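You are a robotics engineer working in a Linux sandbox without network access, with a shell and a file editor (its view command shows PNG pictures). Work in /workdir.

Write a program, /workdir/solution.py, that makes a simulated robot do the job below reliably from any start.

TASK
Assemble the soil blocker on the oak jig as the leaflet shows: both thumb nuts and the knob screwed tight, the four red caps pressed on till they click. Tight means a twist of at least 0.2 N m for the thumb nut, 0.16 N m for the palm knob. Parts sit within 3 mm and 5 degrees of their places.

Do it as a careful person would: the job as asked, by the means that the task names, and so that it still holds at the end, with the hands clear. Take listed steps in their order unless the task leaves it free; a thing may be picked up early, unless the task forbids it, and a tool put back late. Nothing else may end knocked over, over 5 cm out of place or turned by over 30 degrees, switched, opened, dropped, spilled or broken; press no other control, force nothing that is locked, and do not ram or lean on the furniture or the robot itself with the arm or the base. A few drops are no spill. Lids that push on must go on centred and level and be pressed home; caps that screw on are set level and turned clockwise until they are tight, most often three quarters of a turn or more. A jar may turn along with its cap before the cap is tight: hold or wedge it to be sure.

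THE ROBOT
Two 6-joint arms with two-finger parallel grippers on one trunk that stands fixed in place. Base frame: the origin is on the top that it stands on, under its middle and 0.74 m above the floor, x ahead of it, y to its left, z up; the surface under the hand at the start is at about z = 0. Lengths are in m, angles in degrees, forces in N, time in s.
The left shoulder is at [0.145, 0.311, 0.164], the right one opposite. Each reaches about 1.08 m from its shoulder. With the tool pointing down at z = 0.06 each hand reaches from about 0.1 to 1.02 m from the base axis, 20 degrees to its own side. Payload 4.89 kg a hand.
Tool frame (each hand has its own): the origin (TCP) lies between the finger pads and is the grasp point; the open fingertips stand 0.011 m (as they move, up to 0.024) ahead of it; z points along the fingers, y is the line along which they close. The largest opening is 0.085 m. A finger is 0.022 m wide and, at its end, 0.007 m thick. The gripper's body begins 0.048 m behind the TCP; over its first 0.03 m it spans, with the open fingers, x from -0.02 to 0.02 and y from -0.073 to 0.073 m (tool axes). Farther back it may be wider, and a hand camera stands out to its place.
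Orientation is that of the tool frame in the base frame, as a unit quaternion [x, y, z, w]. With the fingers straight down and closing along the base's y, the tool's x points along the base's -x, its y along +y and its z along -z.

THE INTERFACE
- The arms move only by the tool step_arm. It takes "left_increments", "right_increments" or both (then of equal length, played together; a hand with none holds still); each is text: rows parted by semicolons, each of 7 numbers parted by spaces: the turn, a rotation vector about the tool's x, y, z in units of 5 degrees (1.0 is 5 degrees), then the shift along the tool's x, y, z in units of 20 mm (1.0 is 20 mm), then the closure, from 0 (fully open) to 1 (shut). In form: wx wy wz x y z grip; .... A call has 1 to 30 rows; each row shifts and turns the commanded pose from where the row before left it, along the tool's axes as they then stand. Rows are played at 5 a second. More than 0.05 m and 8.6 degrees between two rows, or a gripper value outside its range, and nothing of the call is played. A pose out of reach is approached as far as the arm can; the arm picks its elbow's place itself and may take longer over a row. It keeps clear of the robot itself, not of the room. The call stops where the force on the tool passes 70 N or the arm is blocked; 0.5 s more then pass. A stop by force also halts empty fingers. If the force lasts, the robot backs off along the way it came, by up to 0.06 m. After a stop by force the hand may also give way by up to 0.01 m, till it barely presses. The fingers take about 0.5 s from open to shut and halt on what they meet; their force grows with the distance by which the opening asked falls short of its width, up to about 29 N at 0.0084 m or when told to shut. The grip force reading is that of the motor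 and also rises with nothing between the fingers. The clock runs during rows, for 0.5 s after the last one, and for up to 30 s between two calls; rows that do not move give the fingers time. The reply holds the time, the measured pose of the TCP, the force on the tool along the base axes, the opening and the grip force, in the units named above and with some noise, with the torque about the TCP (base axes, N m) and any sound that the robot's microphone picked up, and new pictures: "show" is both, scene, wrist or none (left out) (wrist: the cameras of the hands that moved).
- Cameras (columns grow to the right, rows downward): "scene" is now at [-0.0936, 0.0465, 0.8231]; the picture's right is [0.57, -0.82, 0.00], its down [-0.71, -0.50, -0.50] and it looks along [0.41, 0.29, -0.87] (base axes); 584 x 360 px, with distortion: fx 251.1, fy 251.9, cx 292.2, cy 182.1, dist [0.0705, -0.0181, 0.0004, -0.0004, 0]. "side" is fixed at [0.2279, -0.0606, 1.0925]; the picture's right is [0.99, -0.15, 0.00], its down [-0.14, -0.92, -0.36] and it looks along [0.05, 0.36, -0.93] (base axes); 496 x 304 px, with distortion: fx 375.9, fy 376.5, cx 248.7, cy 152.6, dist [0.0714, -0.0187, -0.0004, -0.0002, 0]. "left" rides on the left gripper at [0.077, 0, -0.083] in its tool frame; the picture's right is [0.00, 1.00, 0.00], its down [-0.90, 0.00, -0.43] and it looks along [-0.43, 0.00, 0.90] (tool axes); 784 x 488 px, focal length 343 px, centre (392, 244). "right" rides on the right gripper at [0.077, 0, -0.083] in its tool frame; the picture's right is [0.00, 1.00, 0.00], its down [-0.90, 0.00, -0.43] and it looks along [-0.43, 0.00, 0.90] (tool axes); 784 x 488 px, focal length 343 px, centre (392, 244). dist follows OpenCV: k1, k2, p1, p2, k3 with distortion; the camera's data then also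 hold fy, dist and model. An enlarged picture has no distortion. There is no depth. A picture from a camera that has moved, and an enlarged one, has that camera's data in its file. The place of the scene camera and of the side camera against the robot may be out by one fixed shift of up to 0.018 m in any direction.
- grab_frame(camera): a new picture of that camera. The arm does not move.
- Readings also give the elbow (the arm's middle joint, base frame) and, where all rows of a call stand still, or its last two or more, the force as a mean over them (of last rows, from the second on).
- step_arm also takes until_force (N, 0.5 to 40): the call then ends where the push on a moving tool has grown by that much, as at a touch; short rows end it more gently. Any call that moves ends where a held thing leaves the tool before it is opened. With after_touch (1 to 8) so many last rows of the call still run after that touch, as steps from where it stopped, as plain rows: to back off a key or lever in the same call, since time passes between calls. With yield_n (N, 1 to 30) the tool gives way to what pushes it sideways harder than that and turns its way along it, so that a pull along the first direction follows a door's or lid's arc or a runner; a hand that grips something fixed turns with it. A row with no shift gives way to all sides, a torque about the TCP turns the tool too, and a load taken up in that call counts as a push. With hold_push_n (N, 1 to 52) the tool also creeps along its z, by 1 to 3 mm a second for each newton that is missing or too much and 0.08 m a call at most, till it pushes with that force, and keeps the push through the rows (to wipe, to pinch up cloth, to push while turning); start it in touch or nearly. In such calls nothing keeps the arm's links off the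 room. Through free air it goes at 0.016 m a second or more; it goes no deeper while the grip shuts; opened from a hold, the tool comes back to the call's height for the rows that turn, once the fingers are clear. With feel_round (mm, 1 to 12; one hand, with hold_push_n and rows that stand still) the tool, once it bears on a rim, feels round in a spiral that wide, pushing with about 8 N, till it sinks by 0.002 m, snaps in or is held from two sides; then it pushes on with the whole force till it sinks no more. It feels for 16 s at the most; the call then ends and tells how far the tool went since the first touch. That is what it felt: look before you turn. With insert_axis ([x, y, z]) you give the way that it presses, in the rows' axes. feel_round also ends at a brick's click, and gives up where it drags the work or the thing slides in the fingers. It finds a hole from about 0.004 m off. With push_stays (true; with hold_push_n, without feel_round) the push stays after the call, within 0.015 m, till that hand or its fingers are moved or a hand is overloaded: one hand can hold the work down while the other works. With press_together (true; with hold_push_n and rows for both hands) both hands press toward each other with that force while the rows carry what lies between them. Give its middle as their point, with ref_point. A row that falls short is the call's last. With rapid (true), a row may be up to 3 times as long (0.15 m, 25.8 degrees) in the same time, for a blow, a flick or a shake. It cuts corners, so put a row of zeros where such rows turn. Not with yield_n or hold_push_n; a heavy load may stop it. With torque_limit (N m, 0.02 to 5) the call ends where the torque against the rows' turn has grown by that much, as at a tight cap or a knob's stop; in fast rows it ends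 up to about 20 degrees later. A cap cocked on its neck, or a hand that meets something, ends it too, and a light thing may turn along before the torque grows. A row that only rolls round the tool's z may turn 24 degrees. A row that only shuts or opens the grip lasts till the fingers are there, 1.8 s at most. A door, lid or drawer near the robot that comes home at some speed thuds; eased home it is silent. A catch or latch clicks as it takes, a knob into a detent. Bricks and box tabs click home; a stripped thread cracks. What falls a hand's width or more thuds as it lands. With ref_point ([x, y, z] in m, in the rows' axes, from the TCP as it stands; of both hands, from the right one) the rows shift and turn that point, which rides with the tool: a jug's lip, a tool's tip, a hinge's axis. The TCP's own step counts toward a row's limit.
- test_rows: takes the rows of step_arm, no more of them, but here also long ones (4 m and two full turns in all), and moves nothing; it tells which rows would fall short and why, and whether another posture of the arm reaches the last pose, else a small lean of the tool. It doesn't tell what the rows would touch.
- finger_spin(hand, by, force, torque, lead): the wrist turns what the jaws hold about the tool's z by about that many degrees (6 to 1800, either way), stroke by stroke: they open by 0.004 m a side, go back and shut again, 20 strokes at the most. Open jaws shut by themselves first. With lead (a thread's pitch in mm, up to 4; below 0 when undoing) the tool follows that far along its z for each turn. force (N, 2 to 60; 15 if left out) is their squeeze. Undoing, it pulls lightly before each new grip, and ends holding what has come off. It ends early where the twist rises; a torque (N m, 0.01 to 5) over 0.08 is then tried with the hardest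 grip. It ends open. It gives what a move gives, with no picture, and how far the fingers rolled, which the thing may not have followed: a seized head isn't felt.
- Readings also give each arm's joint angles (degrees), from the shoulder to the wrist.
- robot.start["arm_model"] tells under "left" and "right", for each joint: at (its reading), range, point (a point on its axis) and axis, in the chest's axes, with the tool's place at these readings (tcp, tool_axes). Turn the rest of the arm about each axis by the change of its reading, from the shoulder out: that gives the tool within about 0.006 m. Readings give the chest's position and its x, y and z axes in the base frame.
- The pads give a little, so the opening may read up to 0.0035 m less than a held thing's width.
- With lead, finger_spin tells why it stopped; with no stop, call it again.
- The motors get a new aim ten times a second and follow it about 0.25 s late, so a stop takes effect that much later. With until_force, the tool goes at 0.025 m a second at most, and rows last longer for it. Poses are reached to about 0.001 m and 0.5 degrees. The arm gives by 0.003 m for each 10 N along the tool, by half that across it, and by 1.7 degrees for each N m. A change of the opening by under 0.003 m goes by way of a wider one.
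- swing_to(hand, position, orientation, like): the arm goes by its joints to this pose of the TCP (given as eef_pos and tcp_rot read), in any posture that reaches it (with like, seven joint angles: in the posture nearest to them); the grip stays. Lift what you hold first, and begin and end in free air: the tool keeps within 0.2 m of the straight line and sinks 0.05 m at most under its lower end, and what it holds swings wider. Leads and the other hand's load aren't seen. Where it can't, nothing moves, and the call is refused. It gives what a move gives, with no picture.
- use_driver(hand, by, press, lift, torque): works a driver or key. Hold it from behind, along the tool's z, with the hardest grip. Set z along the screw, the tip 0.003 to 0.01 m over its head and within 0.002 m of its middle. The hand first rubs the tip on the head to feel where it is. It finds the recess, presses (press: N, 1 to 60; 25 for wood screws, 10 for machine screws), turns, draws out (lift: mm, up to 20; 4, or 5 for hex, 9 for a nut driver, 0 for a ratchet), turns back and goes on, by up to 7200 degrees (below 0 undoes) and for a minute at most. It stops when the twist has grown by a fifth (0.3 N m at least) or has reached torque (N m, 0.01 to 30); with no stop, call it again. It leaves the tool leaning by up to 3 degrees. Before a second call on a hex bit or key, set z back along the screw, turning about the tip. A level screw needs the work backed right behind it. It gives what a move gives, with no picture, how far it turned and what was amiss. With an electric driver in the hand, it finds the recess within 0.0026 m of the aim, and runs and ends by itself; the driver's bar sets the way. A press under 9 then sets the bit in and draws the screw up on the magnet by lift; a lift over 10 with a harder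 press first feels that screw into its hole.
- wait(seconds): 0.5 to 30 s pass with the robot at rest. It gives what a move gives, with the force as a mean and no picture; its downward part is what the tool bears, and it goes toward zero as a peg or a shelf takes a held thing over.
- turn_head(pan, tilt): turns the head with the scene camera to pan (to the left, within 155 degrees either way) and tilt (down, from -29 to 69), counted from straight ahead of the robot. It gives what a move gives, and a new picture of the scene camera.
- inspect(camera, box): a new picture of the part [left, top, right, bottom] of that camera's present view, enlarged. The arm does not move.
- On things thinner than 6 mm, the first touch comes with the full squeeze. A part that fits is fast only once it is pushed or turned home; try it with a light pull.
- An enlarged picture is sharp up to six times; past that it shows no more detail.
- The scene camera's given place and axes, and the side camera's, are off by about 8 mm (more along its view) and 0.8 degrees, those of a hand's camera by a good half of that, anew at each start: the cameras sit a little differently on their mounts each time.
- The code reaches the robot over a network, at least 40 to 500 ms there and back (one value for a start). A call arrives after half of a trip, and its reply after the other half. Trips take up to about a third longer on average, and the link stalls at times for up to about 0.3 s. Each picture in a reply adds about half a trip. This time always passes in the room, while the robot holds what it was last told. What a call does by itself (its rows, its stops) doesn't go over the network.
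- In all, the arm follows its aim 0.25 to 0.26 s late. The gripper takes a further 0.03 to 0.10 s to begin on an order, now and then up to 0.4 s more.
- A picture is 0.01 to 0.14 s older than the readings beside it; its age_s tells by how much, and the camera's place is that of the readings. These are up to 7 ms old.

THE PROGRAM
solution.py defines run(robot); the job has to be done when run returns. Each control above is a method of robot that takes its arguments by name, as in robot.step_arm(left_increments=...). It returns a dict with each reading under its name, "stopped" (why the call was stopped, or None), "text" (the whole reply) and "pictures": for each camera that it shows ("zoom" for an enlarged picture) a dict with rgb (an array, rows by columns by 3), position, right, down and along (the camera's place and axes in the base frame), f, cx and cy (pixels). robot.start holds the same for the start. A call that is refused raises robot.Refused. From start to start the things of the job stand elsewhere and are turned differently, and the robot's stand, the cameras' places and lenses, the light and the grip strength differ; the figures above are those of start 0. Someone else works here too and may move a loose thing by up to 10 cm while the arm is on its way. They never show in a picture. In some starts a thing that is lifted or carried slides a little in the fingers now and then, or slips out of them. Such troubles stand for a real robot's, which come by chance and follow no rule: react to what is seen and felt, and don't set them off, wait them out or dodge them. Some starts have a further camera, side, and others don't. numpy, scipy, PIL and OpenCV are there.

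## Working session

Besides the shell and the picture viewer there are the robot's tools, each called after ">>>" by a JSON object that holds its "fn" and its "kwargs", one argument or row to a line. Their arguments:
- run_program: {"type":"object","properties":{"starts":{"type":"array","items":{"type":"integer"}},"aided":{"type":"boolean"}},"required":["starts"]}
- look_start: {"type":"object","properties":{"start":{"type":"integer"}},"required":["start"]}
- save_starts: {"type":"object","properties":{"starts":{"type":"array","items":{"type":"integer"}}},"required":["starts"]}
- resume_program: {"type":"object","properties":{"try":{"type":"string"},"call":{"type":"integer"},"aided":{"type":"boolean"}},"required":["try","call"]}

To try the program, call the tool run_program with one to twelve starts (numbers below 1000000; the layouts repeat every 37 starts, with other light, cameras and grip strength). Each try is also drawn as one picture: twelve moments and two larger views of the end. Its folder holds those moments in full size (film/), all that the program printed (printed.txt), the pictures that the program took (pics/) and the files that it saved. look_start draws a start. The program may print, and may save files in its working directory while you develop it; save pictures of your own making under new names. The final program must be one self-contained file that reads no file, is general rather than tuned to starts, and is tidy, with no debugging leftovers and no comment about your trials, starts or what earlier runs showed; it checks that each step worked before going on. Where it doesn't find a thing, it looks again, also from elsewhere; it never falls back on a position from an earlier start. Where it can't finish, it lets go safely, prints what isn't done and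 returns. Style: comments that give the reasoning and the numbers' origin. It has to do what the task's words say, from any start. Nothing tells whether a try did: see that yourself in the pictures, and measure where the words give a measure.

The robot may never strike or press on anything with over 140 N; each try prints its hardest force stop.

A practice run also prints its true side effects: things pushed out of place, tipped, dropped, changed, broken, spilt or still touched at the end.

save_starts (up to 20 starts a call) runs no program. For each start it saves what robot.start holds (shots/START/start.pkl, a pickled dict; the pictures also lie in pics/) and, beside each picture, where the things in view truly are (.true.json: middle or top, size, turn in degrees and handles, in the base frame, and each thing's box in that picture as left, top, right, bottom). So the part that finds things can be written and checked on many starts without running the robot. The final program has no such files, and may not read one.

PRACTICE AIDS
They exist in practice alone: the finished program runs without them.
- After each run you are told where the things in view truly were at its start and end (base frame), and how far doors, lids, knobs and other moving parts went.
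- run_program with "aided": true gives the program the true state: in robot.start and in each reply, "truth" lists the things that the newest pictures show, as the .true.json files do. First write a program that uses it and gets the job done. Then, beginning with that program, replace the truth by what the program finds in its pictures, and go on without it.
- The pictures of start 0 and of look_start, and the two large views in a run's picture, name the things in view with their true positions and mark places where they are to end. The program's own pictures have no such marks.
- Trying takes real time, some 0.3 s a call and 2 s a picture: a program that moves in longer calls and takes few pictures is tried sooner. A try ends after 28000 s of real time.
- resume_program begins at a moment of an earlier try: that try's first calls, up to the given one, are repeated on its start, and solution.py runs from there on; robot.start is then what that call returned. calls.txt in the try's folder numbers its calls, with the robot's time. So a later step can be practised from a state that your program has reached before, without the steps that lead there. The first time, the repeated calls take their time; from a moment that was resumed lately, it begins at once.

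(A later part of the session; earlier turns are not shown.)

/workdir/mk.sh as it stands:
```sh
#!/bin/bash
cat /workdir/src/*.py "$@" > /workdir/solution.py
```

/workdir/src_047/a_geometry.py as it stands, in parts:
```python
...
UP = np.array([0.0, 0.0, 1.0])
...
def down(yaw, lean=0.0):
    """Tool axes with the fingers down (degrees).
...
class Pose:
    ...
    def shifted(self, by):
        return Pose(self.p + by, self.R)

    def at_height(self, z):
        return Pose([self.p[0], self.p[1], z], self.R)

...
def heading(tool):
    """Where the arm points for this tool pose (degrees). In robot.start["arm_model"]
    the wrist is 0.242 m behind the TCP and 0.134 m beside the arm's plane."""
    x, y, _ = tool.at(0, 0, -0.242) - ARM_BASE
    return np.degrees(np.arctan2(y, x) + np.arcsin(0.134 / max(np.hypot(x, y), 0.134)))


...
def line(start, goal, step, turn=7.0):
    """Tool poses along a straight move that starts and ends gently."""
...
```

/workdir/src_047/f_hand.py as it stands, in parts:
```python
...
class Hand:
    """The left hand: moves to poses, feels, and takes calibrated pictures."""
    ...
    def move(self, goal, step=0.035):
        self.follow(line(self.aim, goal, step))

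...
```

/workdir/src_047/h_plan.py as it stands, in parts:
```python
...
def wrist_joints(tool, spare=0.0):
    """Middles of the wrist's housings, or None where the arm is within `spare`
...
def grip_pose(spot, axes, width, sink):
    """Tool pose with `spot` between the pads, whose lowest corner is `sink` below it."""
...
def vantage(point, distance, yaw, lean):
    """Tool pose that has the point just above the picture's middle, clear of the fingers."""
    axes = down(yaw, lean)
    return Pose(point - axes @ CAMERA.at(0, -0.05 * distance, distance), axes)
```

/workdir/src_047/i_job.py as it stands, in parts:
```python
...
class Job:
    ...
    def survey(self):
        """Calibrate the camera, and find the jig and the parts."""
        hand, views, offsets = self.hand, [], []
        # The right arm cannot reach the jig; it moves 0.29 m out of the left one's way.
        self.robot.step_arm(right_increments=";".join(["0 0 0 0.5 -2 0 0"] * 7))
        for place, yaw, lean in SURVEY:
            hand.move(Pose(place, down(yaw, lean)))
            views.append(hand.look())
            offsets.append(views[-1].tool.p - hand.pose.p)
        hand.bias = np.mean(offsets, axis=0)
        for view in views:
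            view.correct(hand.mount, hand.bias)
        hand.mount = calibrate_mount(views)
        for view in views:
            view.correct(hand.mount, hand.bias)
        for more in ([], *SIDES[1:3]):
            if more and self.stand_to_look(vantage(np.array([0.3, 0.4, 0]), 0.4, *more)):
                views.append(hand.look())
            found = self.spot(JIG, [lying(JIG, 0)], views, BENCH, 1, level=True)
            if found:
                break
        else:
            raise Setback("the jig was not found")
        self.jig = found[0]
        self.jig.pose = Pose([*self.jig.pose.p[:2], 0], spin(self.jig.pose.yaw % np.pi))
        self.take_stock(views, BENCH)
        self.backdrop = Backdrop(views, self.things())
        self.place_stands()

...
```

>>> {"fn": "run_program", "kwargs": {
  "starts": [8,12,15,16,18,19,38,39,41,42,43,44],
  "aided": true
}}

```text
start 8: the program ran to its end; ended at 1119 s after 735 calls; force stops 0; side effects: none; picture: runs/047_start8/film.png
truly, at the start (base frame, m): four-cell mould middle [0.527, 0.524, 0.053], turned -87.0 degrees; guide bar middle [0.351, 0.517, 0.019], turned -90.0 degrees; press bar middle [0.411, 0.517, 0.025], turned -90.0 degrees; ejector middle [0.451, 0.318, 0.077], turned -94.0 degrees; spring middle [0.432, 0.135, 0.041], turned 90.0 degrees; ejector middle [0.531, 0.313, 0.077], turned -94.0 degrees; spring middle [0.432, 0.071, 0.041], turned 90.0 degrees; ejector middle [0.446, 0.238, 0.077], turned -94.0 degrees; spring middle [0.489, 0.135, 0.041], turned 90.0 degrees; ejector middle [0.526, 0.233, 0.077], turned -94.0 degrees; spring middle [0.489, 0.071, 0.041], turned 90.0 degrees; push cap middle [0.318, 0.135, 0.016], turned 90.0 degrees; push cap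 middle [0.318, 0.071, 0.016], turned 90.0 degrees; push cap middle [0.375, 0.135, 0.016], turned 90.0 degrees; push cap middle [0.375, 0.071, 0.016], turned 90.0 degrees; thumb nut middle [0.261, 0.135, 0.015], turned 90.0 degrees
truly, at the end (base frame, m): four-cell mould middle [0.264, 0.471, 0.073], turned -90.0 degrees; guide bar middle [0.264, 0.47, 0.11], turned -90.0 degrees; press bar middle [0.264, 0.47, 0.191], turned -89.0 degrees; ejector middle [0.263, 0.546, 0.129], turned -90.0 degrees; spring middle [0.264, 0.393, 0.148], turned 51.0 degrees; ejector middle [0.265, 0.444, 0.129], turned -90.0 degrees; spring middle [0.264, 0.444, 0.148], turned 89.0 degrees; ejector middle [0.265, 0.497, 0.129], turned -90.0 degrees; spring middle [0.264, 0.496, 0.148], turned 61.0 degrees; ejector middle [0.263, 0.394, 0.129], turned -90.0 degrees; spring middle [0.264, 0.546, 0.148], turned 48.0 degrees; push cap middle [0.265, 0.444, 0.199], turned 19.0 degrees; push cap middle [0.263, 0.546, 0.199], turned 89.0 degrees; push cap middle [0.264, 0.497, 0.199], turned 22.0 degrees; push cap middle [0.263, 0.394, 0.199], turned 79.0 degrees; thumb nut middle [0.264, 0.351, 0.128], turned 90.0 degrees
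spring 1: it slipped from the fingers

start 12: the program ran to its end; ended at 2235 s after 1381 calls; force stops 0; side effects: none; picture: runs/047_start12/film.png
truly, at the start (base frame, m): four-cell mould middle [0.549, 0.525, 0.053], turned -98.0 degrees; guide bar middle [0.388, 0.473, 0.019], turned -88.0 degrees; press bar middle [0.448, 0.475, 0.025], turned -88.0 degrees; ejector middle [0.499, 0.321, 0.077], turned -93.0 degrees; spring middle [0.427, 0.146, 0.041], turned 91.0 degrees; ejector middle [0.579, 0.316, 0.077], turned -93.0 degrees; spring middle [0.428, 0.082, 0.041], turned 91.0 degrees; ejector middle [0.494, 0.241, 0.077], turned -93.0 degrees; spring middle [0.484, 0.147, 0.041], turned 91.0 degrees; ejector middle [0.574, 0.236, 0.077], turned -93.0 degrees; spring middle [0.485, 0.083, 0.041], turned 91.0 degrees; push cap middle [0.313, 0.144, 0.016], turned 91.0 degrees; push cap middle [0.314, 0.08, 0.016], turned 91.0 degrees; push cap middle [0.37, 0.145, 0.016], turned 91.0 degrees; push cap middle [0.371, 0.081, 0.016], turned 91.0 degrees; thumb nut middle [0.256, 0.143, 0.015], turned 91.0 degrees
truly, at the end (base frame, m): four-cell mould middle [0.263, 0.469, 0.073], turned -90.0 degrees; guide bar middle [0.264, 0.469, 0.11], turned -90.0 degrees; press bar middle [0.263, 0.471, 0.191], turned -91.0 degrees; ejector middle [0.264, 0.547, 0.129], turned 180.0 degrees; spring middle [0.264, 0.393, 0.148], turned 69.0 degrees; ejector middle [0.264, 0.445, 0.129], turned -91.0 degrees; spring middle [0.265, 0.547, 0.148], turned 118.0 degrees; ejector middle [0.263, 0.496, 0.129], turned -90.0 degrees; spring middle [0.263, 0.496, 0.148], turned 70.0 degrees; ejector middle [0.263, 0.393, 0.129], turned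 -90.0 degrees; spring middle [0.263, 0.444, 0.148], turned 70.0 degrees; push cap middle [0.264, 0.445, 0.199], turned 112.0 degrees; push cap middle [0.264, 0.547, 0.199], turned 116.0 degrees; push cap middle [0.263, 0.496, 0.199], turned 52.0 degrees; push cap middle [0.263, 0.393, 0.199], turned 92.0 degrees; thumb nut middle [0.262, 0.349, 0.128], turned 93.0 degrees
thumb nut 1: it slipped from the fingers
thumb nut 2: it slipped from the fingers
spring 1: it slipped from the fingers
press bar 1: it slipped from the fingers
cap 1: it slipped from the fingers
cap 3: it slipped from the fingers
cap 4: it slipped from the fingers
knob 1: it slipped from the fingers
knob 1: it could not be brought into the hand
knob 1: it could not be brought into the hand
knob 1: it could not be brought into the hand
gave up knob 0

start 15: the program ran to its end; ended at 451 s after 202 calls; force stops 0; side effects: none; picture: runs/047_start15/film.png
truly, at the start (base frame, m): four-cell mould middle [0.499, 0.528, 0.053], turned -90.0 degrees; guide bar middle [0.362, 0.502, 0.019], turned -88.0 degrees; press bar middle [0.422, 0.504, 0.025], turned -88.0 degrees; ejector middle [0.486, 0.317, 0.077], turned -96.0 degrees; spring middle [0.3, 0.176, 0.041], turned 71.0 degrees; ejector middle [0.566, 0.308, 0.077], turned -96.0 degrees; spring middle [0.279, 0.116, 0.041], turned 71.0 degrees; ejector middle [0.478, 0.237, 0.077], turned -96.0 degrees; spring middle [0.354, 0.158, 0.041], turned 71.0 degrees; ejector middle [0.557, 0.229, 0.077], turned -96.0 degrees; spring middle [0.333, 0.097, 0.041], turned 71.0 degrees; push cap middle [0.192, 0.214, 0.016], turned 71.0 degrees; push cap middle [0.171, 0.153, 0.016], turned 71.0 degrees; push cap middle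 [0.246, 0.195, 0.016], turned 71.0 degrees; push cap middle [0.225, 0.134, 0.016], turned 71.0 degrees; thumb nut middle [0.138, 0.232, 0.015], turned 71.0 degrees
truly, at the end (base frame, m): four-cell mould middle [0.331, 0.496, 0.043], turned -85.0 degrees; guide bar middle [0.367, 0.503, 0.019], turned -85.0 degrees; press bar middle [0.422, 0.504, 0.025], turned -88.0 degrees; ejector middle [0.486, 0.317, 0.077], turned -96.0 degrees; spring middle [0.3, 0.176, 0.041], turned 71.0 degrees; ejector middle [0.566, 0.308, 0.077], turned -96.0 degrees; spring middle [0.279, 0.116, 0.041], turned 71.0 degrees; ejector middle [0.478, 0.237, 0.077], turned -96.0 degrees; spring middle [0.354, 0.158, 0.041], turned 71.0 degrees; ejector middle [0.557, 0.229, 0.077], turned -96.0 degrees; spring middle [0.333, 0.097, 0.041], turned 71.0 degrees; push cap middle [0.192, 0.214, 0.016], turned 71.0 degrees; push cap middle [0.171, 0.153, 0.016], turned 71.0 degrees; push cap middle [0.246, 0.195, 0.016], turned 71.0 degrees; push cap middle [0.225, 0.134, 0.016], turned 71.0 degrees; thumb nut middle [0.138, 0.232, 0.015], turned 71.0 degrees
mould 1: it slipped from the fingers
gave up mould 0
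not done: 1 x mould
not done: 4 x ejector
not done: 1 x guide bar
not done: 2 x thumb nut
not done: 4 x spring
not done: 1 x press bar
not done: 4 x cap
not done: 1 x knob

start 16: the program ran to its end; ended at 966 s after 446 calls; force stops 0; side effects: none; picture: runs/047_start16/film.png
truly, at the start (base frame, m): four-cell mould middle [0.54, 0.528, 0.053], turned -74.0 degrees; guide bar middle [0.362, 0.482, 0.019], turned -92.0 degrees; press bar middle [0.422, 0.479, 0.025], turned -92.0 degrees; ejector middle [0.51, 0.317, 0.077], turned -88.0 degrees; spring middle [0.344, 0.269, 0.041], turned 93.0 degrees; ejector middle [0.59, 0.32, 0.077], turned -88.0 degrees; spring middle [0.348, 0.206, 0.041], turned 93.0 degrees; ejector middle [0.513, 0.237, 0.077], turned -88.0 degrees; spring middle [0.401, 0.273, 0.041], turned 93.0 degrees; ejector middle [0.593, 0.24, 0.077], turned -88.0 degrees; spring middle [0.405, 0.209, 0.041], turned 93.0 degrees; push cap middle [0.23, 0.263, 0.016], turned 93.0 degrees; push cap middle [0.234, 0.199, 0.016], turned 93.0 degrees; push cap middle [0.287, 0.266, 0.016], turned 93.0 degrees; push cap middle [0.291, 0.202, 0.016], turned 93.0 degrees; thumb nut middle [0.173, 0.26, 0.015], turned 93.0 degrees
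truly, at the end (base frame, m): four-cell mould middle [0.264, 0.47, 0.073], turned -90.0 degrees; guide bar middle [0.317, 0.46, 0.012], turned -89.0 degrees; press bar middle [0.422, 0.479, 0.025], turned -91.0 degrees; ejector middle [0.264, 0.546, 0.129], turned -90.0 degrees; spring middle [0.344, 0.269, 0.041], turned 93.0 degrees; ejector middle [0.265, 0.443, 0.129], turned -90.0 degrees; spring middle [0.348, 0.206, 0.041], turned 93.0 degrees; ejector middle [0.263, 0.496, 0.129], turned -90.0 degrees; spring middle [0.401, 0.273, 0.041], turned 93.0 degrees; ejector middle [0.264, 0.392, 0.129], turned -179.0 degrees; spring middle [0.405, 0.209, 0.041], turned 93.0 degrees; push cap middle [0.23, 0.263, 0.016], turned 93.0 degrees; push cap middle [0.234, 0.199, 0.016], turned 93.0 degrees; push cap middle [0.287, 0.266, 0.016], turned 93.0 degrees; push cap middle [0.291, 0.202, 0.016], turned 93.0 degrees; thumb nut middle [0.173, 0.26, 0.015], turned 93.0 degrees
guide bar 1: it slipped from the fingers
guide bar 1: it lies where the hand cannot take it
gave up guide bar 0
not done: 1 x guide bar
not done: 2 x thumb nut
not done: 4 x spring
not done: 1 x press bar
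not done: 4 x cap
not done: 1 x knob

start 18: the program ran to its end; ended at 1791 s after 1134 calls; force stops 0; side effects: none; picture: runs/047_start18/film.png
truly, at the start (base frame, m): four-cell mould middle [0.527, 0.534, 0.053], turned -87.0 degrees; guide bar middle [0.366, 0.467, 0.019], turned -88.0 degrees; press bar middle [0.425, 0.469, 0.025], turned -88.0 degrees; ejector middle [0.443, 0.321, 0.077], turned -92.0 degrees; spring middle [0.408, 0.143, 0.041], turned 87.0 degrees; ejector middle [0.523, 0.319, 0.077], turned -92.0 degrees; spring middle [0.404, 0.079, 0.041], turned 87.0 degrees; ejector middle [0.441, 0.241, 0.077], turned -92.0 degrees; spring middle [0.465, 0.14, 0.041], turned 87.0 degrees; ejector middle [0.521, 0.239, 0.077], turned -92.0 degrees; spring middle [0.461, 0.076, 0.041], turned 87.0 degrees; push cap middle [0.351, 0.146, 0.016], turned 87.0 degrees; push cap middle [0.347, 0.083, 0.016], turned 87.0 degrees; thumb nut middle [0.237, 0.153, 0.015], turned 87.0 degrees; thumb nut middle [0.233, 0.089, 0.015], turned 87.0 degrees; palm knob middle [0.137, 0.101, 0.023], turned 109.0 degrees
truly, at the end (base frame, m): four-cell mould middle [0.262, 0.47, 0.073], turned -90.0 degrees; guide bar middle [0.261, 0.47, 0.11], turned -90.0 degrees; press bar middle [0.262, 0.469, 0.191], turned -90.0 degrees; ejector middle [0.263, 0.547, 0.129], turned -90.0 degrees; spring middle [0.262, 0.393, 0.148], turned 67.0 degrees; ejector middle [0.261, 0.445, 0.129], turned -90.0 degrees; spring middle [0.261, 0.445, 0.148], turned 88.0 degrees; ejector middle [0.262, 0.495, 0.129], turned -90.0 degrees; spring middle [0.261, 0.496, 0.148], turned 35.0 degrees; ejector middle [0.262, 0.393, 0.129], turned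 -90.0 degrees; spring middle [0.264, 0.549, 0.148], turned 35.0 degrees; push cap middle [0.263, 0.547, 0.199], turned 95.0 degrees; push cap middle [0.262, 0.393, 0.199], turned 139.0 degrees; push cap middle [0.262, 0.495, 0.199], turned -53.0 degrees; push cap middle [0.261, 0.445, 0.199], turned 126.0 degrees; thumb nut middle [0.262, 0.35, 0.128], turned 70.0 degrees
ejector 4: it slipped from the fingers
ejector 4: the fingers did not get round it
thumb nut 2: it slipped from the fingers
cap 1: it slipped from the fingers
cap 2: it slipped from the fingers
cap 4: it slipped from the fingers

start 19: the program ran to its end; ended at 1340 s after 813 calls; force stops 0; side effects: none; picture: runs/047_start19/film.png
truly, at the start (base frame, m): four-cell mould middle [0.522, 0.501, 0.053], turned -88.0 degrees; guide bar middle [0.377, 0.472, 0.019], turned -86.0 degrees; press bar middle [0.436, 0.476, 0.025], turned -86.0 degrees; ejector middle [0.465, 0.305, 0.077], turned -87.0 degrees; spring middle [0.415, 0.142, 0.041], turned 90.0 degrees; ejector middle [0.545, 0.309, 0.077], turned -87.0 degrees; spring middle [0.415, 0.078, 0.041], turned 90.0 degrees; ejector middle [0.469, 0.225, 0.077], turned -87.0 degrees; spring middle [0.472, 0.142, 0.041], turned 90.0 degrees; ejector middle [0.549, 0.229, 0.077], turned -87.0 degrees; spring middle [0.472, 0.078, 0.041], turned 90.0 degrees; push cap middle [0.301, 0.142, 0.016], turned 90.0 degrees; push cap middle [0.301, 0.078, 0.016], turned 90.0 degrees; push cap middle [0.358, 0.142, 0.016], turned 90.0 degrees; push cap middle [0.358, 0.078, 0.016], turned 90.0 degrees; thumb nut middle [0.244, 0.142, 0.015], turned 90.0 degrees
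truly, at the end (base frame, m): four-cell mould middle [0.263, 0.47, 0.073], turned -90.0 degrees; guide bar middle [0.263, 0.47, 0.11], turned -90.0 degrees; press bar middle [0.263, 0.471, 0.191], turned -90.0 degrees; ejector middle [0.264, 0.548, 0.129], turned -90.0 degrees; spring middle [0.264, 0.394, 0.148], turned 70.0 degrees; ejector middle [0.263, 0.445, 0.129], turned -91.0 degrees; spring middle [0.264, 0.548, 0.148], turned 41.0 degrees; ejector middle [0.262, 0.496, 0.129], turned -90.0 degrees; spring middle [0.263, 0.445, 0.148], turned 90.0 degrees; ejector middle [0.262, 0.394, 0.129], turned -90.0 degrees; spring middle [0.263, 0.496, 0.148], turned 42.0 degrees; push cap middle [0.262, 0.496, 0.199], turned 30.0 degrees; push cap middle [0.264, 0.548, 0.199], turned -15.0 degrees; push cap middle [0.263, 0.445, 0.199], turned 120.0 degrees; push cap middle [0.262, 0.394, 0.199], turned 122.0 degrees; thumb nut middle [0.263, 0.59, 0.128], turned 143.0 degrees
thumb nut 1: it slipped from the fingers
cap 1: it slipped from the fingers

start 38: the program ran to its end; ended at 2354 s after 1453 calls; force stops 0; side effects: none; picture: runs/047_start38/film.png
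truly, at the start (base frame, m): four-cell mould middle [0.51, 0.509, 0.053], turned -95.0 degrees; guide bar middle [0.37, 0.505, 0.019], turned -88.0 degrees; press bar middle [0.43, 0.508, 0.025], turned -88.0 degrees; ejector middle [0.468, 0.303, 0.077], turned -85.0 degrees; spring middle [0.33, 0.191, 0.041], turned 89.0 degrees; ejector middle [0.548, 0.311, 0.077], turned -85.0 degrees; spring middle [0.329, 0.127, 0.041], turned 89.0 degrees; ejector middle [0.476, 0.224, 0.077], turned -85.0 degrees; spring middle [0.387, 0.19, 0.041], turned 89.0 degrees; ejector middle [0.556, 0.231, 0.077], turned -85.0 degrees; spring middle [0.386, 0.126, 0.041], turned 89.0 degrees; push cap middle [0.216, 0.192, 0.016], turned 89.0 degrees; push cap middle [0.215, 0.128, 0.016], turned 89.0 degrees; push cap middle [0.273, 0.192, 0.016], turned 89.0 degrees; push cap middle [0.272, 0.128, 0.016], turned 89.0 degrees; thumb nut middle [0.159, 0.193, 0.015], turned 89.0 degrees
truly, at the end (base frame, m): four-cell mould middle [0.264, 0.471, 0.073], turned -90.0 degrees; guide bar middle [0.264, 0.471, 0.11], turned -90.0 degrees; press bar middle [0.319, 0.471, 0.009], turned -89.0 degrees; ejector middle [0.264, 0.548, 0.129], turned -90.0 degrees; spring middle [0.264, 0.548, 0.148], turned 77.0 degrees; ejector middle [0.264, 0.497, 0.129], turned -90.0 degrees; spring middle [0.263, 0.497, 0.148], turned 113.0 degrees; ejector middle [0.264, 0.446, 0.129], turned -90.0 degrees; spring middle [0.263, 0.446, 0.148], turned -25.0 degrees; ejector middle [0.263, 0.394, 0.129], turned -90.0 degrees; spring middle [0.264, 0.395, 0.148], turned 64.0 degrees; push cap middle [0.216, 0.192, 0.016], turned 89.0 degrees; push cap middle [0.215, 0.128, 0.016], turned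 89.0 degrees; push cap middle [0.273, 0.191, 0.016], turned 89.0 degrees; push cap middle [0.272, 0.127, 0.016], turned 89.0 degrees; thumb nut middle [0.264, 0.591, 0.128], turned 90.0 degrees
thumb nut 1: it slipped from the fingers
thumb nut 2: it slipped from the fingers
thumb nut 2: the fingers did not get round it
thumb nut 2: the fingers did not get round it
thumb nut 2: the fingers did not get round it
gave up thumb nut 1
spring 1: it slipped from the fingers
spring 2: it slipped from the fingers
spring 3: it slipped from the fingers
spring 4: it slipped from the fingers
press bar 1: it slipped from the fingers
press bar 1: it lies where the hand cannot take it
press bar 1: it lies where the hand cannot take it
press bar 1: it lies where the hand cannot take it
gave up press bar 0
not done: 1 x press bar
not done: 4 x cap
not done: 1 x knob

start 39: the program ran to its end; ended at 452 s after 205 calls; force stops 0; side effects: none; picture: runs/047_start39/film.png
truly, at the start (base frame, m): four-cell mould middle [0.515, 0.513, 0.053], turned -95.0 degrees; guide bar middle [0.37, 0.515, 0.019], turned -96.0 degrees; press bar middle [0.43, 0.508, 0.025], turned -96.0 degrees; ejector middle [0.492, 0.311, 0.077], turned -90.0 degrees; spring middle [0.334, 0.176, 0.041], turned 71.0 degrees; ejector middle [0.572, 0.31, 0.077], turned -90.0 degrees; spring middle [0.313, 0.116, 0.041], turned 71.0 degrees; ejector middle [0.491, 0.231, 0.077], turned -90.0 degrees; spring middle [0.387, 0.157, 0.041], turned 71.0 degrees; ejector middle [0.571, 0.23, 0.077], turned -90.0 degrees; spring middle [0.367, 0.097, 0.041], turned 71.0 degrees; push cap middle [0.226, 0.213, 0.016], turned 71.0 degrees; push cap middle [0.205, 0.153, 0.016], turned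 71.0 degrees; push cap middle [0.28, 0.195, 0.016], turned 71.0 degrees; push cap middle [0.259, 0.134, 0.016], turned 71.0 degrees; thumb nut middle [0.172, 0.232, 0.015], turned 71.0 degrees
truly, at the end (base frame, m): four-cell mould middle [0.321, 0.474, 0.059], turned -90.0 degrees; guide bar middle [0.377, 0.516, 0.019], turned -89.0 degrees; press bar middle [0.43, 0.508, 0.025], turned -96.0 degrees; ejector middle [0.492, 0.311, 0.077], turned -90.0 degrees; spring middle [0.334, 0.176, 0.041], turned 71.0 degrees; ejector middle [0.572, 0.31, 0.077], turned -90.0 degrees; spring middle [0.313, 0.116, 0.041], turned 71.0 degrees; ejector middle [0.491, 0.231, 0.077], turned -90.0 degrees; spring middle [0.387, 0.157, 0.041], turned 71.0 degrees; ejector middle [0.571, 0.23, 0.077], turned -90.0 degrees; spring middle [0.367, 0.097, 0.041], turned 71.0 degrees; push cap middle [0.226, 0.213, 0.016], turned 71.0 degrees; push cap middle [0.205, 0.153, 0.016], turned 71.0 degrees; push cap middle [0.28, 0.195, 0.016], turned 71.0 degrees; push cap middle [0.259, 0.134, 0.016], turned 71.0 degrees; thumb nut middle [0.172, 0.232, 0.015], turned 71.0 degrees
mould 1: it slipped from the fingers
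gave up mould 0
not done: 1 x mould
not done: 4 x ejector
not done: 1 x guide bar
not done: 2 x thumb nut
not done: 4 x spring
not done: 1 x press bar
not done: 4 x cap
not done: 1 x knob

start 41: the program ran to its end; ended at 1292 s after 849 calls; force stops 0; side effects: none; picture: runs/047_start41/film.png
truly, at the start (base frame, m): four-cell mould middle [0.55, 0.504, 0.053], turned -91.0 degrees; guide bar middle [0.393, 0.529, 0.019], turned -81.0 degrees; press bar middle [0.452, 0.539, 0.025], turned -81.0 degrees; ejector middle [0.477, 0.314, 0.077], turned -90.0 degrees; spring middle [0.28, 0.202, 0.041], turned 112.0 degrees; ejector middle [0.557, 0.315, 0.077], turned -90.0 degrees; spring middle [0.303, 0.143, 0.041], turned 112.0 degrees; ejector middle [0.478, 0.234, 0.077], turned -90.0 degrees; spring middle [0.333, 0.223, 0.041], turned 112.0 degrees; ejector middle [0.558, 0.235, 0.077], turned -90.0 degrees; spring middle [0.356, 0.164, 0.041], turned 112.0 degrees; push cap middle [0.174, 0.16, 0.016], turned 112.0 degrees; push cap middle [0.198, 0.101, 0.016], turned 112.0 degrees; push cap middle [0.227, 0.181, 0.016], turned 112.0 degrees; push cap middle [0.251, 0.122, 0.016], turned 112.0 degrees; thumb nut middle [0.121, 0.139, 0.015], turned 112.0 degrees
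truly, at the end (base frame, m): four-cell mould middle [0.263, 0.47, 0.073], turned -90.0 degrees; guide bar middle [0.262, 0.469, 0.11], turned -90.0 degrees; press bar middle [0.263, 0.471, 0.191], turned -90.0 degrees; ejector middle [0.263, 0.547, 0.129], turned -90.0 degrees; spring middle [0.264, 0.496, 0.148], turned 112.0 degrees; ejector middle [0.262, 0.445, 0.129], turned -90.0 degrees; spring middle [0.262, 0.548, 0.148], turned 92.0 degrees; ejector middle [0.263, 0.496, 0.129], turned -90.0 degrees; spring middle [0.262, 0.395, 0.148], turned 93.0 degrees; ejector middle [0.262, 0.394, 0.129], turned -91.0 degrees; spring middle [0.263, 0.444, 0.148], turned 112.0 degrees; push cap middle [0.263, 0.496, 0.199], turned 48.0 degrees; push cap middle [0.262, 0.394, 0.199], turned 101.0 degrees; push cap middle [0.263, 0.547, 0.199], turned 112.0 degrees; push cap middle [0.262, 0.445, 0.199], turned 54.0 degrees; thumb nut middle [0.263, 0.59, 0.128], turned 112.0 degrees
thumb nut 1: it slipped from the fingers
spring 1: it slipped from the fingers
cap 2: it slipped from the fingers
cap 3: it slipped from the fingers

start 42: the program ran to its end; ended at 1177 s after 847 calls; force stops 0; side effects: none; picture: runs/047_start42/film.png
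truly, at the start (base frame, m): four-cell mould middle [0.522, 0.524, 0.053], turned -94.0 degrees; guide bar middle [0.375, 0.502, 0.019], turned -96.0 degrees; press bar middle [0.435, 0.495, 0.025], turned -96.0 degrees; ejector middle [0.501, 0.32, 0.077], turned -92.0 degrees; spring middle [0.297, 0.233, 0.041], turned 80.0 degrees; ejector middle [0.581, 0.318, 0.077], turned -92.0 degrees; spring middle [0.285, 0.17, 0.041], turned 80.0 degrees; ejector middle [0.499, 0.24, 0.077], turned -92.0 degrees; spring middle [0.353, 0.222, 0.041], turned 80.0 degrees; ejector middle [0.579, 0.238, 0.077], turned -92.0 degrees; spring middle [0.342, 0.159, 0.041], turned 80.0 degrees; push cap middle [0.185, 0.253, 0.016], turned 80.0 degrees; push cap middle [0.173, 0.19, 0.016], turned 80.0 degrees; push cap middle [0.241, 0.243, 0.016], turned 80.0 degrees; push cap middle [0.229, 0.18, 0.016], turned 80.0 degrees; thumb nut middle [0.129, 0.263, 0.015], turned 80.0 degrees
truly, at the end (base frame, m): four-cell mould middle [0.264, 0.471, 0.073], turned -90.0 degrees; guide bar middle [0.264, 0.471, 0.11], turned -90.0 degrees; press bar middle [0.264, 0.472, 0.191], turned -89.0 degrees; ejector middle [0.264, 0.497, 0.129], turned -90.0 degrees; spring middle [0.265, 0.394, 0.148], turned 59.0 degrees; ejector middle [0.265, 0.445, 0.129], turned -90.0 degrees; spring middle [0.262, 0.547, 0.148], turned 89.0 degrees; ejector middle [0.263, 0.547, 0.129], turned -91.0 degrees; spring middle [0.265, 0.445, 0.148], turned -78.0 degrees; ejector middle [0.264, 0.394, 0.129], turned -91.0 degrees; spring middle [0.265, 0.498, 0.148], turned 80.0 degrees; push cap middle [0.263, 0.547, 0.199], turned 77.0 degrees; push cap middle [0.264, 0.394, 0.199], turned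 82.0 degrees; push cap middle [0.264, 0.496, 0.199], turned 99.0 degrees; push cap middle [0.265, 0.445, 0.199], turned 179.0 degrees; thumb nut middle [0.129, 0.264, 0.015], turned 80.0 degrees
thumb nut 1: it slipped from the fingers
thumb nut 2: the hand did not get to its goal (out of reach)
thumb nut 2: the hand did not get to its goal (out of reach)
thumb nut 2: the hand did not get to its goal (out of reach)
thumb nut 2: the hand did not get to its goal (out of reach)
gave up thumb nut 1
spring 3: it slipped from the fingers
cap 3: it slipped from the fingers

start 43: the program ran to its end; ended at 2107 s after 1370 calls; force stops 0; side effects: none; picture: runs/047_start43/film.png
truly, at the start (base frame, m): four-cell mould middle [0.55, 0.525, 0.053], turned -86.0 degrees; guide bar middle [0.361, 0.472, 0.019], turned -85.0 degrees; press bar middle [0.421, 0.478, 0.025], turned -85.0 degrees; ejector middle [0.495, 0.304, 0.077], turned -84.0 degrees; spring middle [0.291, 0.16, 0.041], turned 97.0 degrees; ejector middle [0.575, 0.312, 0.077], turned -84.0 degrees; spring middle [0.299, 0.097, 0.041], turned 97.0 degrees; ejector middle [0.504, 0.224, 0.077], turned -84.0 degrees; spring middle [0.347, 0.167, 0.041], turned 97.0 degrees; ejector middle [0.583, 0.233, 0.077], turned -84.0 degrees; spring middle [0.355, 0.104, 0.041], turned 97.0 degrees; push cap middle [0.178, 0.146, 0.016], turned 97.0 degrees; push cap middle [0.186, 0.083, 0.016], turned 97.0 degrees; push cap middle [0.234, 0.153, 0.016], turned 97.0 degrees; push cap middle [0.242, 0.09, 0.016], turned 97.0 degrees; thumb nut middle [0.121, 0.139, 0.015], turned 97.0 degrees
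truly, at the end (base frame, m): four-cell mould middle [0.263, 0.471, 0.073], turned -90.0 degrees; guide bar middle [0.263, 0.471, 0.11], turned -90.0 degrees; press bar middle [0.263, 0.47, 0.191], turned -90.0 degrees; ejector middle [0.264, 0.394, 0.129], turned -90.0 degrees; spring middle [0.265, 0.547, 0.148], turned 99.0 degrees; ejector middle [0.264, 0.547, 0.129], turned 0.0 degrees; spring middle [0.262, 0.496, 0.148], turned 38.0 degrees; ejector middle [0.264, 0.445, 0.129], turned -90.0 degrees; spring middle [0.264, 0.444, 0.148], turned 98.0 degrees; ejector middle [0.262, 0.496, 0.129], turned 0.0 degrees; spring middle [0.265, 0.393, 0.148], turned 84.0 degrees; push cap middle [0.262, 0.496, 0.199], turned -106.0 degrees; push cap middle [0.264, 0.547, 0.199], turned 98.0 degrees; push cap middle [0.264, 0.445, 0.199], turned 18.0 degrees; push cap middle [0.264, 0.394, 0.199], turned 116.0 degrees; thumb nut middle [0.263, 0.351, 0.128], turned 8.0 degrees
thumb nut 2: it slipped from the fingers
cap 2: it slipped from the fingers
cap 2: it does not go onto its seat
knob 1: it slipped from the fingers

start 44: the program ran to its end; ended at 1355 s after 864 calls; force stops 0; side effects: none; picture: runs/047_start44/film.png
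truly, at the start (base frame, m): four-cell mould middle [0.536, 0.516, 0.053], turned -106.0 degrees; guide bar middle [0.363, 0.47, 0.019], turned -90.0 degrees; press bar middle [0.423, 0.47, 0.025], turned -90.0 degrees; ejector middle [0.469, 0.312, 0.077], turned -93.0 degrees; spring middle [0.294, 0.198, 0.041], turned 80.0 degrees; ejector middle [0.549, 0.308, 0.077], turned -93.0 degrees; spring middle [0.283, 0.135, 0.041], turned 80.0 degrees; ejector middle [0.464, 0.233, 0.077], turned -93.0 degrees; spring middle [0.35, 0.188, 0.041], turned 80.0 degrees; ejector middle [0.544, 0.228, 0.077], turned -93.0 degrees; spring middle [0.339, 0.125, 0.041], turned 80.0 degrees; push cap middle [0.181, 0.218, 0.016], turned 80.0 degrees; push cap middle [0.17, 0.155, 0.016], turned 80.0 degrees; push cap middle [0.238, 0.208, 0.016], turned 80.0 degrees; push cap middle [0.226, 0.145, 0.016], turned 80.0 degrees; thumb nut middle [0.125, 0.228, 0.015], turned 80.0 degrees
truly, at the end (base frame, m): four-cell mould middle [0.263, 0.471, 0.073], turned -90.0 degrees; guide bar middle [0.263, 0.47, 0.11], turned -90.0 degrees; press bar middle [0.263, 0.471, 0.191], turned -90.0 degrees; ejector middle [0.263, 0.547, 0.129], turned -90.0 degrees; spring middle [0.264, 0.547, 0.148], turned 89.0 degrees; ejector middle [0.264, 0.444, 0.129], turned -90.0 degrees; spring middle [0.264, 0.444, 0.148], turned 19.0 degrees; ejector middle [0.263, 0.497, 0.129], turned -90.0 degrees; spring middle [0.262, 0.394, 0.148], turned 61.0 degrees; ejector middle [0.263, 0.394, 0.129], turned -89.0 degrees; spring middle [0.262, 0.497, 0.148], turned 78.0 degrees; push cap middle [0.264, 0.444, 0.199], turned 70.0 degrees; push cap middle [0.263, 0.497, 0.199], turned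 44.0 degrees; push cap middle [0.263, 0.547, 0.199], turned 29.0 degrees; push cap middle [0.263, 0.394, 0.199], turned 79.0 degrees; thumb nut middle [0.262, 0.591, 0.128], turned 69.0 degrees
thumb nut 1: it slipped from the fingers
press bar 1: it slipped from the fingers
cap 1: it slipped from the fingers
cap 2: it slipped from the fingers
knob 1: it slipped from the fingers
```

```bash
cd /workdir; grep -n "step thumb nut 1" runs/047_start42/log.txt | head -3; awk '/step thumb nut 1/{p=1} /step spring 0/{p=0} p' runs/047_start42/log.txt | sed -E 's/ +/ /g' | cut -c1-230 | head -60
```

```text
126:[   460 c300] step thumb nut 1
132:[   468 c307] step thumb nut 1
138:[   481 c317] step thumb nut 1
[ 460 c300] step thumb nut 1
[ 460 c301] fit measure mould v56 q0.92 [264.3 471.2 19.7] y-90.2 t0.0 d[ 0.5 0.3 -0.3] true [264. 471. 73.] foot 20 y-90.0 t0
[ 460 c303] grip [ 0. 0. 45.] (0, 45, 0, 0.005) open 0.040 cpu 165 rss 310
[ 463 c305] test: left hand would fall short: row 10, 11, 12, 13 (row 10: the arm would meet the robot's body; short by 0.041 m and 0.0 degrees; another posture of the 
[ 463 c306] test: left hand would fall short: row 11, 12, 13 (row 11: the arm would meet the robot's body; short by 0.044 m and 0.0 degrees; another posture of the arm 
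[ 468 c307] ! step Setback('the hand did not get to its goal (out of reach)')
[ 468 c307] step thumb nut 1
[ 473 c311] fit measure mould v57 q0.91 [264. 471.2 19.7] y-90.2 t0.0 d[-0.2 0.1 -0.3] true [264. 471. 73.] foot 20 y-90.0 t0
[ 473 c313] grip [ 0. 0. 45.] (0, 45, 0, 0.005) open 0.040 cpu 168 rss 310
[ 476 c315] test: left hand would fall short: row 10, 11, 12, 13 (row 10: the arm would meet the robot's body; short by 0.041 m and 0.0 degrees; another posture of the 
[ 476 c316] test: left hand would fall short: row 11, 12, 13 (row 11: the arm would meet the robot's body; short by 0.042 m and 0.0 degrees; another posture of the arm 
[ 481 c317] ! step Setback('the hand did not get to its goal (out of reach)')
[ 481 c317] step thumb nut 1
[ 487 c321] fit measure mould v58 q0.91 [264.1 471.1 19.7] y-90.2 t0.0 d[ 0.1 -0.2 -0.3] true [264. 471. 73.] foot 20 y-90.0 t0
[ 487 c323] grip [ 0. 0. 45.] (0, 45, 0, 0.005) open 0.040 cpu 171 rss 310
[ 489 c325] test: left hand would fall short: row 10, 11, 12, 13 (row 10: the arm would meet the robot's body; short by 0.041 m and 0.0 degrees; another posture of the 
[ 489 c326] test: left hand would fall short: row 11, 12, 13 (row 11: the arm would meet the robot's body; short by 0.04 m and 0.0 degrees; another posture of the arm r
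[ 495 c327] ! step Setback('the hand did not get to its goal (out of reach)')
[ 495 c327] step thumb nut 1
[ 500 c331] fit measure mould v59 q0.86 [264.1 471.1 19.7] y-90.2 t0.0 d[-0.1 0. -0.3] true [264. 471. 73.] foot 20 y-90.0 t0
[ 500 c333] grip [ 0. 0. 45.] (0, 45, 0, 0.005) open 0.040 cpu 174 rss 310
[ 502 c335] test: left hand would fall short: row 10, 11, 12, 13 (row 10: the arm would meet the robot's body; short by 0.041 m and 0.0 degrees; another posture of the 
[ 502 c336] test: left hand would fall short: row 11, 12, 13 (row 11: the arm would meet the robot's body; short by 0.043 m and 0.0 degrees; another posture of the arm 
[ 508 c337] ! step Setback('the hand did not get to its goal (out of reach)')
[ 508 c337] HARNESS GIVES UP thumb nut 1
```

```bash
cd /workdir; cat > x5.py <<'EOF'
def run(robot):
    hand = Hand(robot)
    robot.step_arm(right_increments=";".join(["0 0 0 0.5 -2 0 0"] * 7))
    hand.move(vantage(np.array([0.263, 0.47, 0.12]), 0.26, 0, 25))
    def test(poses):
        some = poses[::-(len(poses) // 15 + 1)][::-1]
        rows, _ = hand.rows([(pose, hand.closure) for pose in some])
        return robot.test_rows(left_increments=rows)["text"].replace('\n', ' ')[:420]
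    for yaw in (0, -30, -60, 30):
      for lean in (45,):
        g = grip_pose(np.array([0.129, 0.2635, 0.015]), down(yaw, lean), 0.025, 0.005)
        above = g.shifted(0.06 * UP)
        print('yaw', yaw, 'heading', heading(g), wrist_joints(g))
        for step in (1.0, 0.1, 0.04):
            print(' step', step, test(line(hand.aim, above, step=step, turn=120) + [g]))
        print(' level', test(line(hand.aim, g.at_height(hand.aim.p[2]), step=0.04, turn=120) + line(g.at_height(hand.aim.p[2]), g, step=0.04)))
    print(robot.start['arm_model']['left'])
EOF
./mk.sh x5.py
```

```text
(no output)
```

>>> {"fn": "run_program", "kwargs": {
  "starts": [42],
  "aided": true
}}

```text
start 42: the program ran to its end; ended at 6 s after 18 calls; force stops 0; side effects: none; picture: runs/048_start42/film.png
truly, at the start (base frame, m): four-cell mould middle [0.522, 0.524, 0.053], turned -94.0 degrees; guide bar middle [0.375, 0.502, 0.019], turned -96.0 degrees; press bar middle [0.435, 0.495, 0.025], turned -96.0 degrees; ejector middle [0.501, 0.32, 0.077], turned -92.0 degrees; spring middle [0.297, 0.233, 0.041], turned 80.0 degrees; ejector middle [0.581, 0.318, 0.077], turned -92.0 degrees; spring middle [0.285, 0.17, 0.041], turned 80.0 degrees; ejector middle [0.499, 0.24, 0.077], turned -92.0 degrees; spring middle [0.353, 0.222, 0.041], turned 80.0 degrees; ejector middle [0.579, 0.238, 0.077], turned -92.0 degrees; spring middle [0.342, 0.159, 0.041], turned 80.0 degrees; push cap middle [0.185, 0.253, 0.016], turned 80.0 degrees; push cap middle [0.173, 0.19, 0.016], turned 80.0 degrees; push cap middle [0.241, 0.243, 0.016], turned 80.0 degrees; push cap middle [0.229, 0.18, 0.016], turned 80.0 degrees; thumb nut middle [0.129, 0.263,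 0.015], turned 80.0 degrees
truly, at the end (base frame, m): four-cell mould middle [0.522, 0.524, 0.053], turned -94.0 degrees; guide bar middle [0.375, 0.502, 0.019], turned -96.0 degrees; press bar middle [0.435, 0.495, 0.025], turned -96.0 degrees; ejector middle [0.501, 0.32, 0.077], turned -92.0 degrees; spring middle [0.297, 0.233, 0.041], turned 80.0 degrees; ejector middle [0.581, 0.318, 0.077], turned -92.0 degrees; spring middle [0.285, 0.17, 0.041], turned 80.0 degrees; ejector middle [0.499, 0.24, 0.077], turned -92.0 degrees; spring middle [0.353, 0.222, 0.041], turned 80.0 degrees; ejector middle [0.579, 0.238, 0.077], turned -92.0 degrees; spring middle [0.342, 0.159, 0.041], turned 80.0 degrees; push cap middle [0.185, 0.253, 0.016], turned 80.0 degrees; push cap middle [0.173, 0.19, 0.016], turned 80.0 degrees; push cap middle [0.241, 0.243, 0.016], turned 80.0 degrees; push cap middle [0.229, 0.18, 0.016], turned 80.0 degrees; thumb nut middle [0.129, 0.263, 0.015], turned 80.0 degrees
 degrees; another posture of the arm reaches the last pose)
yaw -30 heading -23.95505294139944 [[0.28521406 0.17330977 0.20593681]
 [0.2204142  0.20209964 0.27645008]
 [0.27197872 0.3181604  0.27645008]]
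 step 1.0 every row is in reach
 step 0.1 every row is in reach
 step 0.04 every row is in reach
 level every row is in reach
yaw -60 heading -40.57136766908139 [[0.21919023 0.10728594 0.20593681]
 [0.1639283  0.15460326 0.27454578]
 [0.24652843 0.251072   0.27454578]]
 step 1.0 every row is in reach
 step 0.1 every row is in reach
 step 0.04 every row is in reach
 level every row is in reach
yaw 30 heading 18.397517965729083 [[0.28521406 0.35369023 0.20593681]
 [0.21742846 0.33114422 0.27591387]
 [0.17734625 0.45165321 0.27591387]]
 step 1.0 left hand would fall short: row 1, 2 (row 1: the arm would meet the robot's body; short by 0.121 m and 13.0 degrees; no clear posture reaches the last pose from here; it does with the tool turned by [2.0, 26.0, -15.0] degrees about the base axes)
 step 0.1 left hand would fall short: row 4, 5, 6, 7 (row 4: the arm would meet the robot's body; short by 0.021 m and 2.0 degrees; no clear posture reaches the last pose from here; it does with the tool turned by [2.0, 26.0, -15.0] degrees about the base axes)
 step 0.04 left hand would fall short: row 7, 8, 9, 10, 11 (row 7: the arm would meet the robot's body; short by 0.026 m and 3.0 degrees; no clear posture reaches the last pose from here; it does with the tool turned by [2.0, 26.0, -15.0] degrees about the base axes)
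 level left hand would fall short: row 5, 6, 7, 8, 9 (row 5: the arm would meet the robot's body; short by 0.006 m and 1.0 degrees; no clear posture reaches the last pose from here; it does with the tool turned by [2.0, 26.0, -15.0] degrees about the base axes)
{'at': [-42.03, -11.85, 0.0, 106.62, 94.8, 89.99, -42.03], 'range': [[-170.0, 170.0], [-95.0, 112.0], [0.0, 0.0], [2.0, 164.0], [-66.0, 273.0], [-170.0, 170.0], [-175.0, 175.0]], 'point': [[0.06, 0.42, 0.0], [0.1524, 0.3175, 0.0], [0.1524, 0.3175, 0.0], [-0.0001, 0.3564, 0.416], [0.29, 0.6179, 0.3834], [0.3751, 0.5236, 0.3834], [0.4494, 0.5906, 0.2834]], 'axis': [[0.0, 0.0, -1.0], [-0.6696, 0.7428, 0.0], [0.0, 0.0, 0.0], [-0.6696, 0.7428, 0.0], [0.6696, -0.7428, 0.0], [0.7428, 0.6696, 0.0004], [-0.0004, -0.0002, 1.0]], 'slides': [False, False, False, False, False, False, False], 'tcp': [0.4495, 0.5906, 0.1414], 'tool_axes': [[-1.0, -0.0001, -0.0004], [-0.0001, 1.0, 0.0002], [0.0004, 0.0002, -1.0]]}
```

```bash
cd /workdir; head -8 runs/048_start42/printed.txt | cut -c1-500
```

```text
yaw 0 heading -5.0370578066975495 [[0.30938046 0.2635     0.20593681]
 [0.23880672 0.2697204  0.27651056]
 [0.24995732 0.39622994 0.27651056]]
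 step 1.0 every row is in reach
 step 0.1 every row is in reach
 step 0.04 every row is in reach
 level left hand would fall short: row 7, 8, 9 (row 7: the arm would meet the robot's body; short by 0.041 m and 0.0 degrees; another posture of the arm reaches the last pose)
yaw -30 heading -23.95505294139944 [[0.28521406 0.17330977 0.20593681]
```

```bash
cd /workdir; for r in runs/0[2-4]*_start*; do [ -f $r/log.txt ] || continue; awk -v r=$r '/HARNESS DROP/{h=NR} /! (pick|insert|set_down) Dropped/{ if (NR-h>2 || h==0) {print r, prev2; print "     ", prev; print "     ", $0} } {prev2=prev; prev=$0}' $r/log.txt | sed -E 's/ +/ /g' | cut -c1-200; done | head -80
```

```text
runs/035_start0 [ 249 c131] insert ejector
 [ 253 c133] step: [593.5 227.6 362.7] [1.0, 0.0, -0.4] 0.0 heard: thud stopped in row 11 (left hand): the held thing left the tool; the commanded pose is now t
 [ 253 c133] ! insert Dropped()
runs/036_start5 [ 200 c73] pick mould
 [ 210 c77] step: [519.7 508. 119.7] [0.4, -0.1, -0.5] 0.0 stopped in row 6 (left hand): the held thing left the tool; the commanded pose is now the measured o
 [ 210 c77] ! pick Dropped()
runs/036_start5 [ 434 c183] insert ejector
 [ 439 c185] step: [407.6 320.3 212.3] [-0.3, 0.3, 0.0] 0.0001 stopped in row 12 (left hand): the held thing left the tool; the commanded pose is now the measured 
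 [ 439 c185] ! insert Dropped()
runs/038_start0 [ 1748 c1049] set_down cap
 [ 1750 c1051] step: [263.1 393.2 243.7] [0.1, -0.2, 0.7] 0.0 stops so far: 1, the hardest at 73 N stopped in row 1 (left hand): the held thing left the tool; the
 [ 1750 c1051] ! set_down Dropped()
runs/038_start0 [ 2059 c1167] step: [149.2 54.6 51.4] [-0.3, 0.2, 0.0] 0.0418 stops so far: 1, the hardest at 73 N
 [ 2062 c1168] step: [148.7 54.5 81.1] [-0.3, -0.2, -0.8] 0.0 stops so far: 1, the hardest at 73 N stopped in row 6 (left hand): the held thing left the tool; the
 [ 2062 c1168] ! pick Dropped()
runs/038_start16 [ 402 c206] fit close_in thumb nut v44 q0.94 [173.6 259.2 8.3] y0.3 t0.0 d[ 0.5 -0.2 0. ] true [173. 260. 15.] foot 8 y93.0 t0
 [ 402 c206] pick thumb nut
 [ 411 c211] ! pick Dropped()
runs/038_start16 [ 2869 c1953] insert cap
 [ 2874 c1955] step: [442.4 459.1 78.9] [-0.4, -0.2, -0.6] 0.0002 stopped in row 9 (left hand): the held thing left the tool; the commanded pose is now the measured o
 [ 2874 c1955] ! insert Dropped()
runs/043_start14 [ 1501 c852] pick knob
 [ 1506 c855] settle -0.8,-0.6,-0.27
 [ 1510 c857] ! pick Dropped()
runs/043_start9 [ 553 c404] pick thumb nut
 [ 559 c408] settle 2.6,-0.6,0.00 1.1,-0.7,0.00
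 [ 562 c410] ! pick Dropped()
runs/043_start9 [ 1007 c663] pick thumb nut
 [ 1014 c668] settle -0.4,1.1,0.19 -1.2,0.5,0.19 -0.9,-0.0,0.19
 [ 1017 c670] ! pick Dropped()
```

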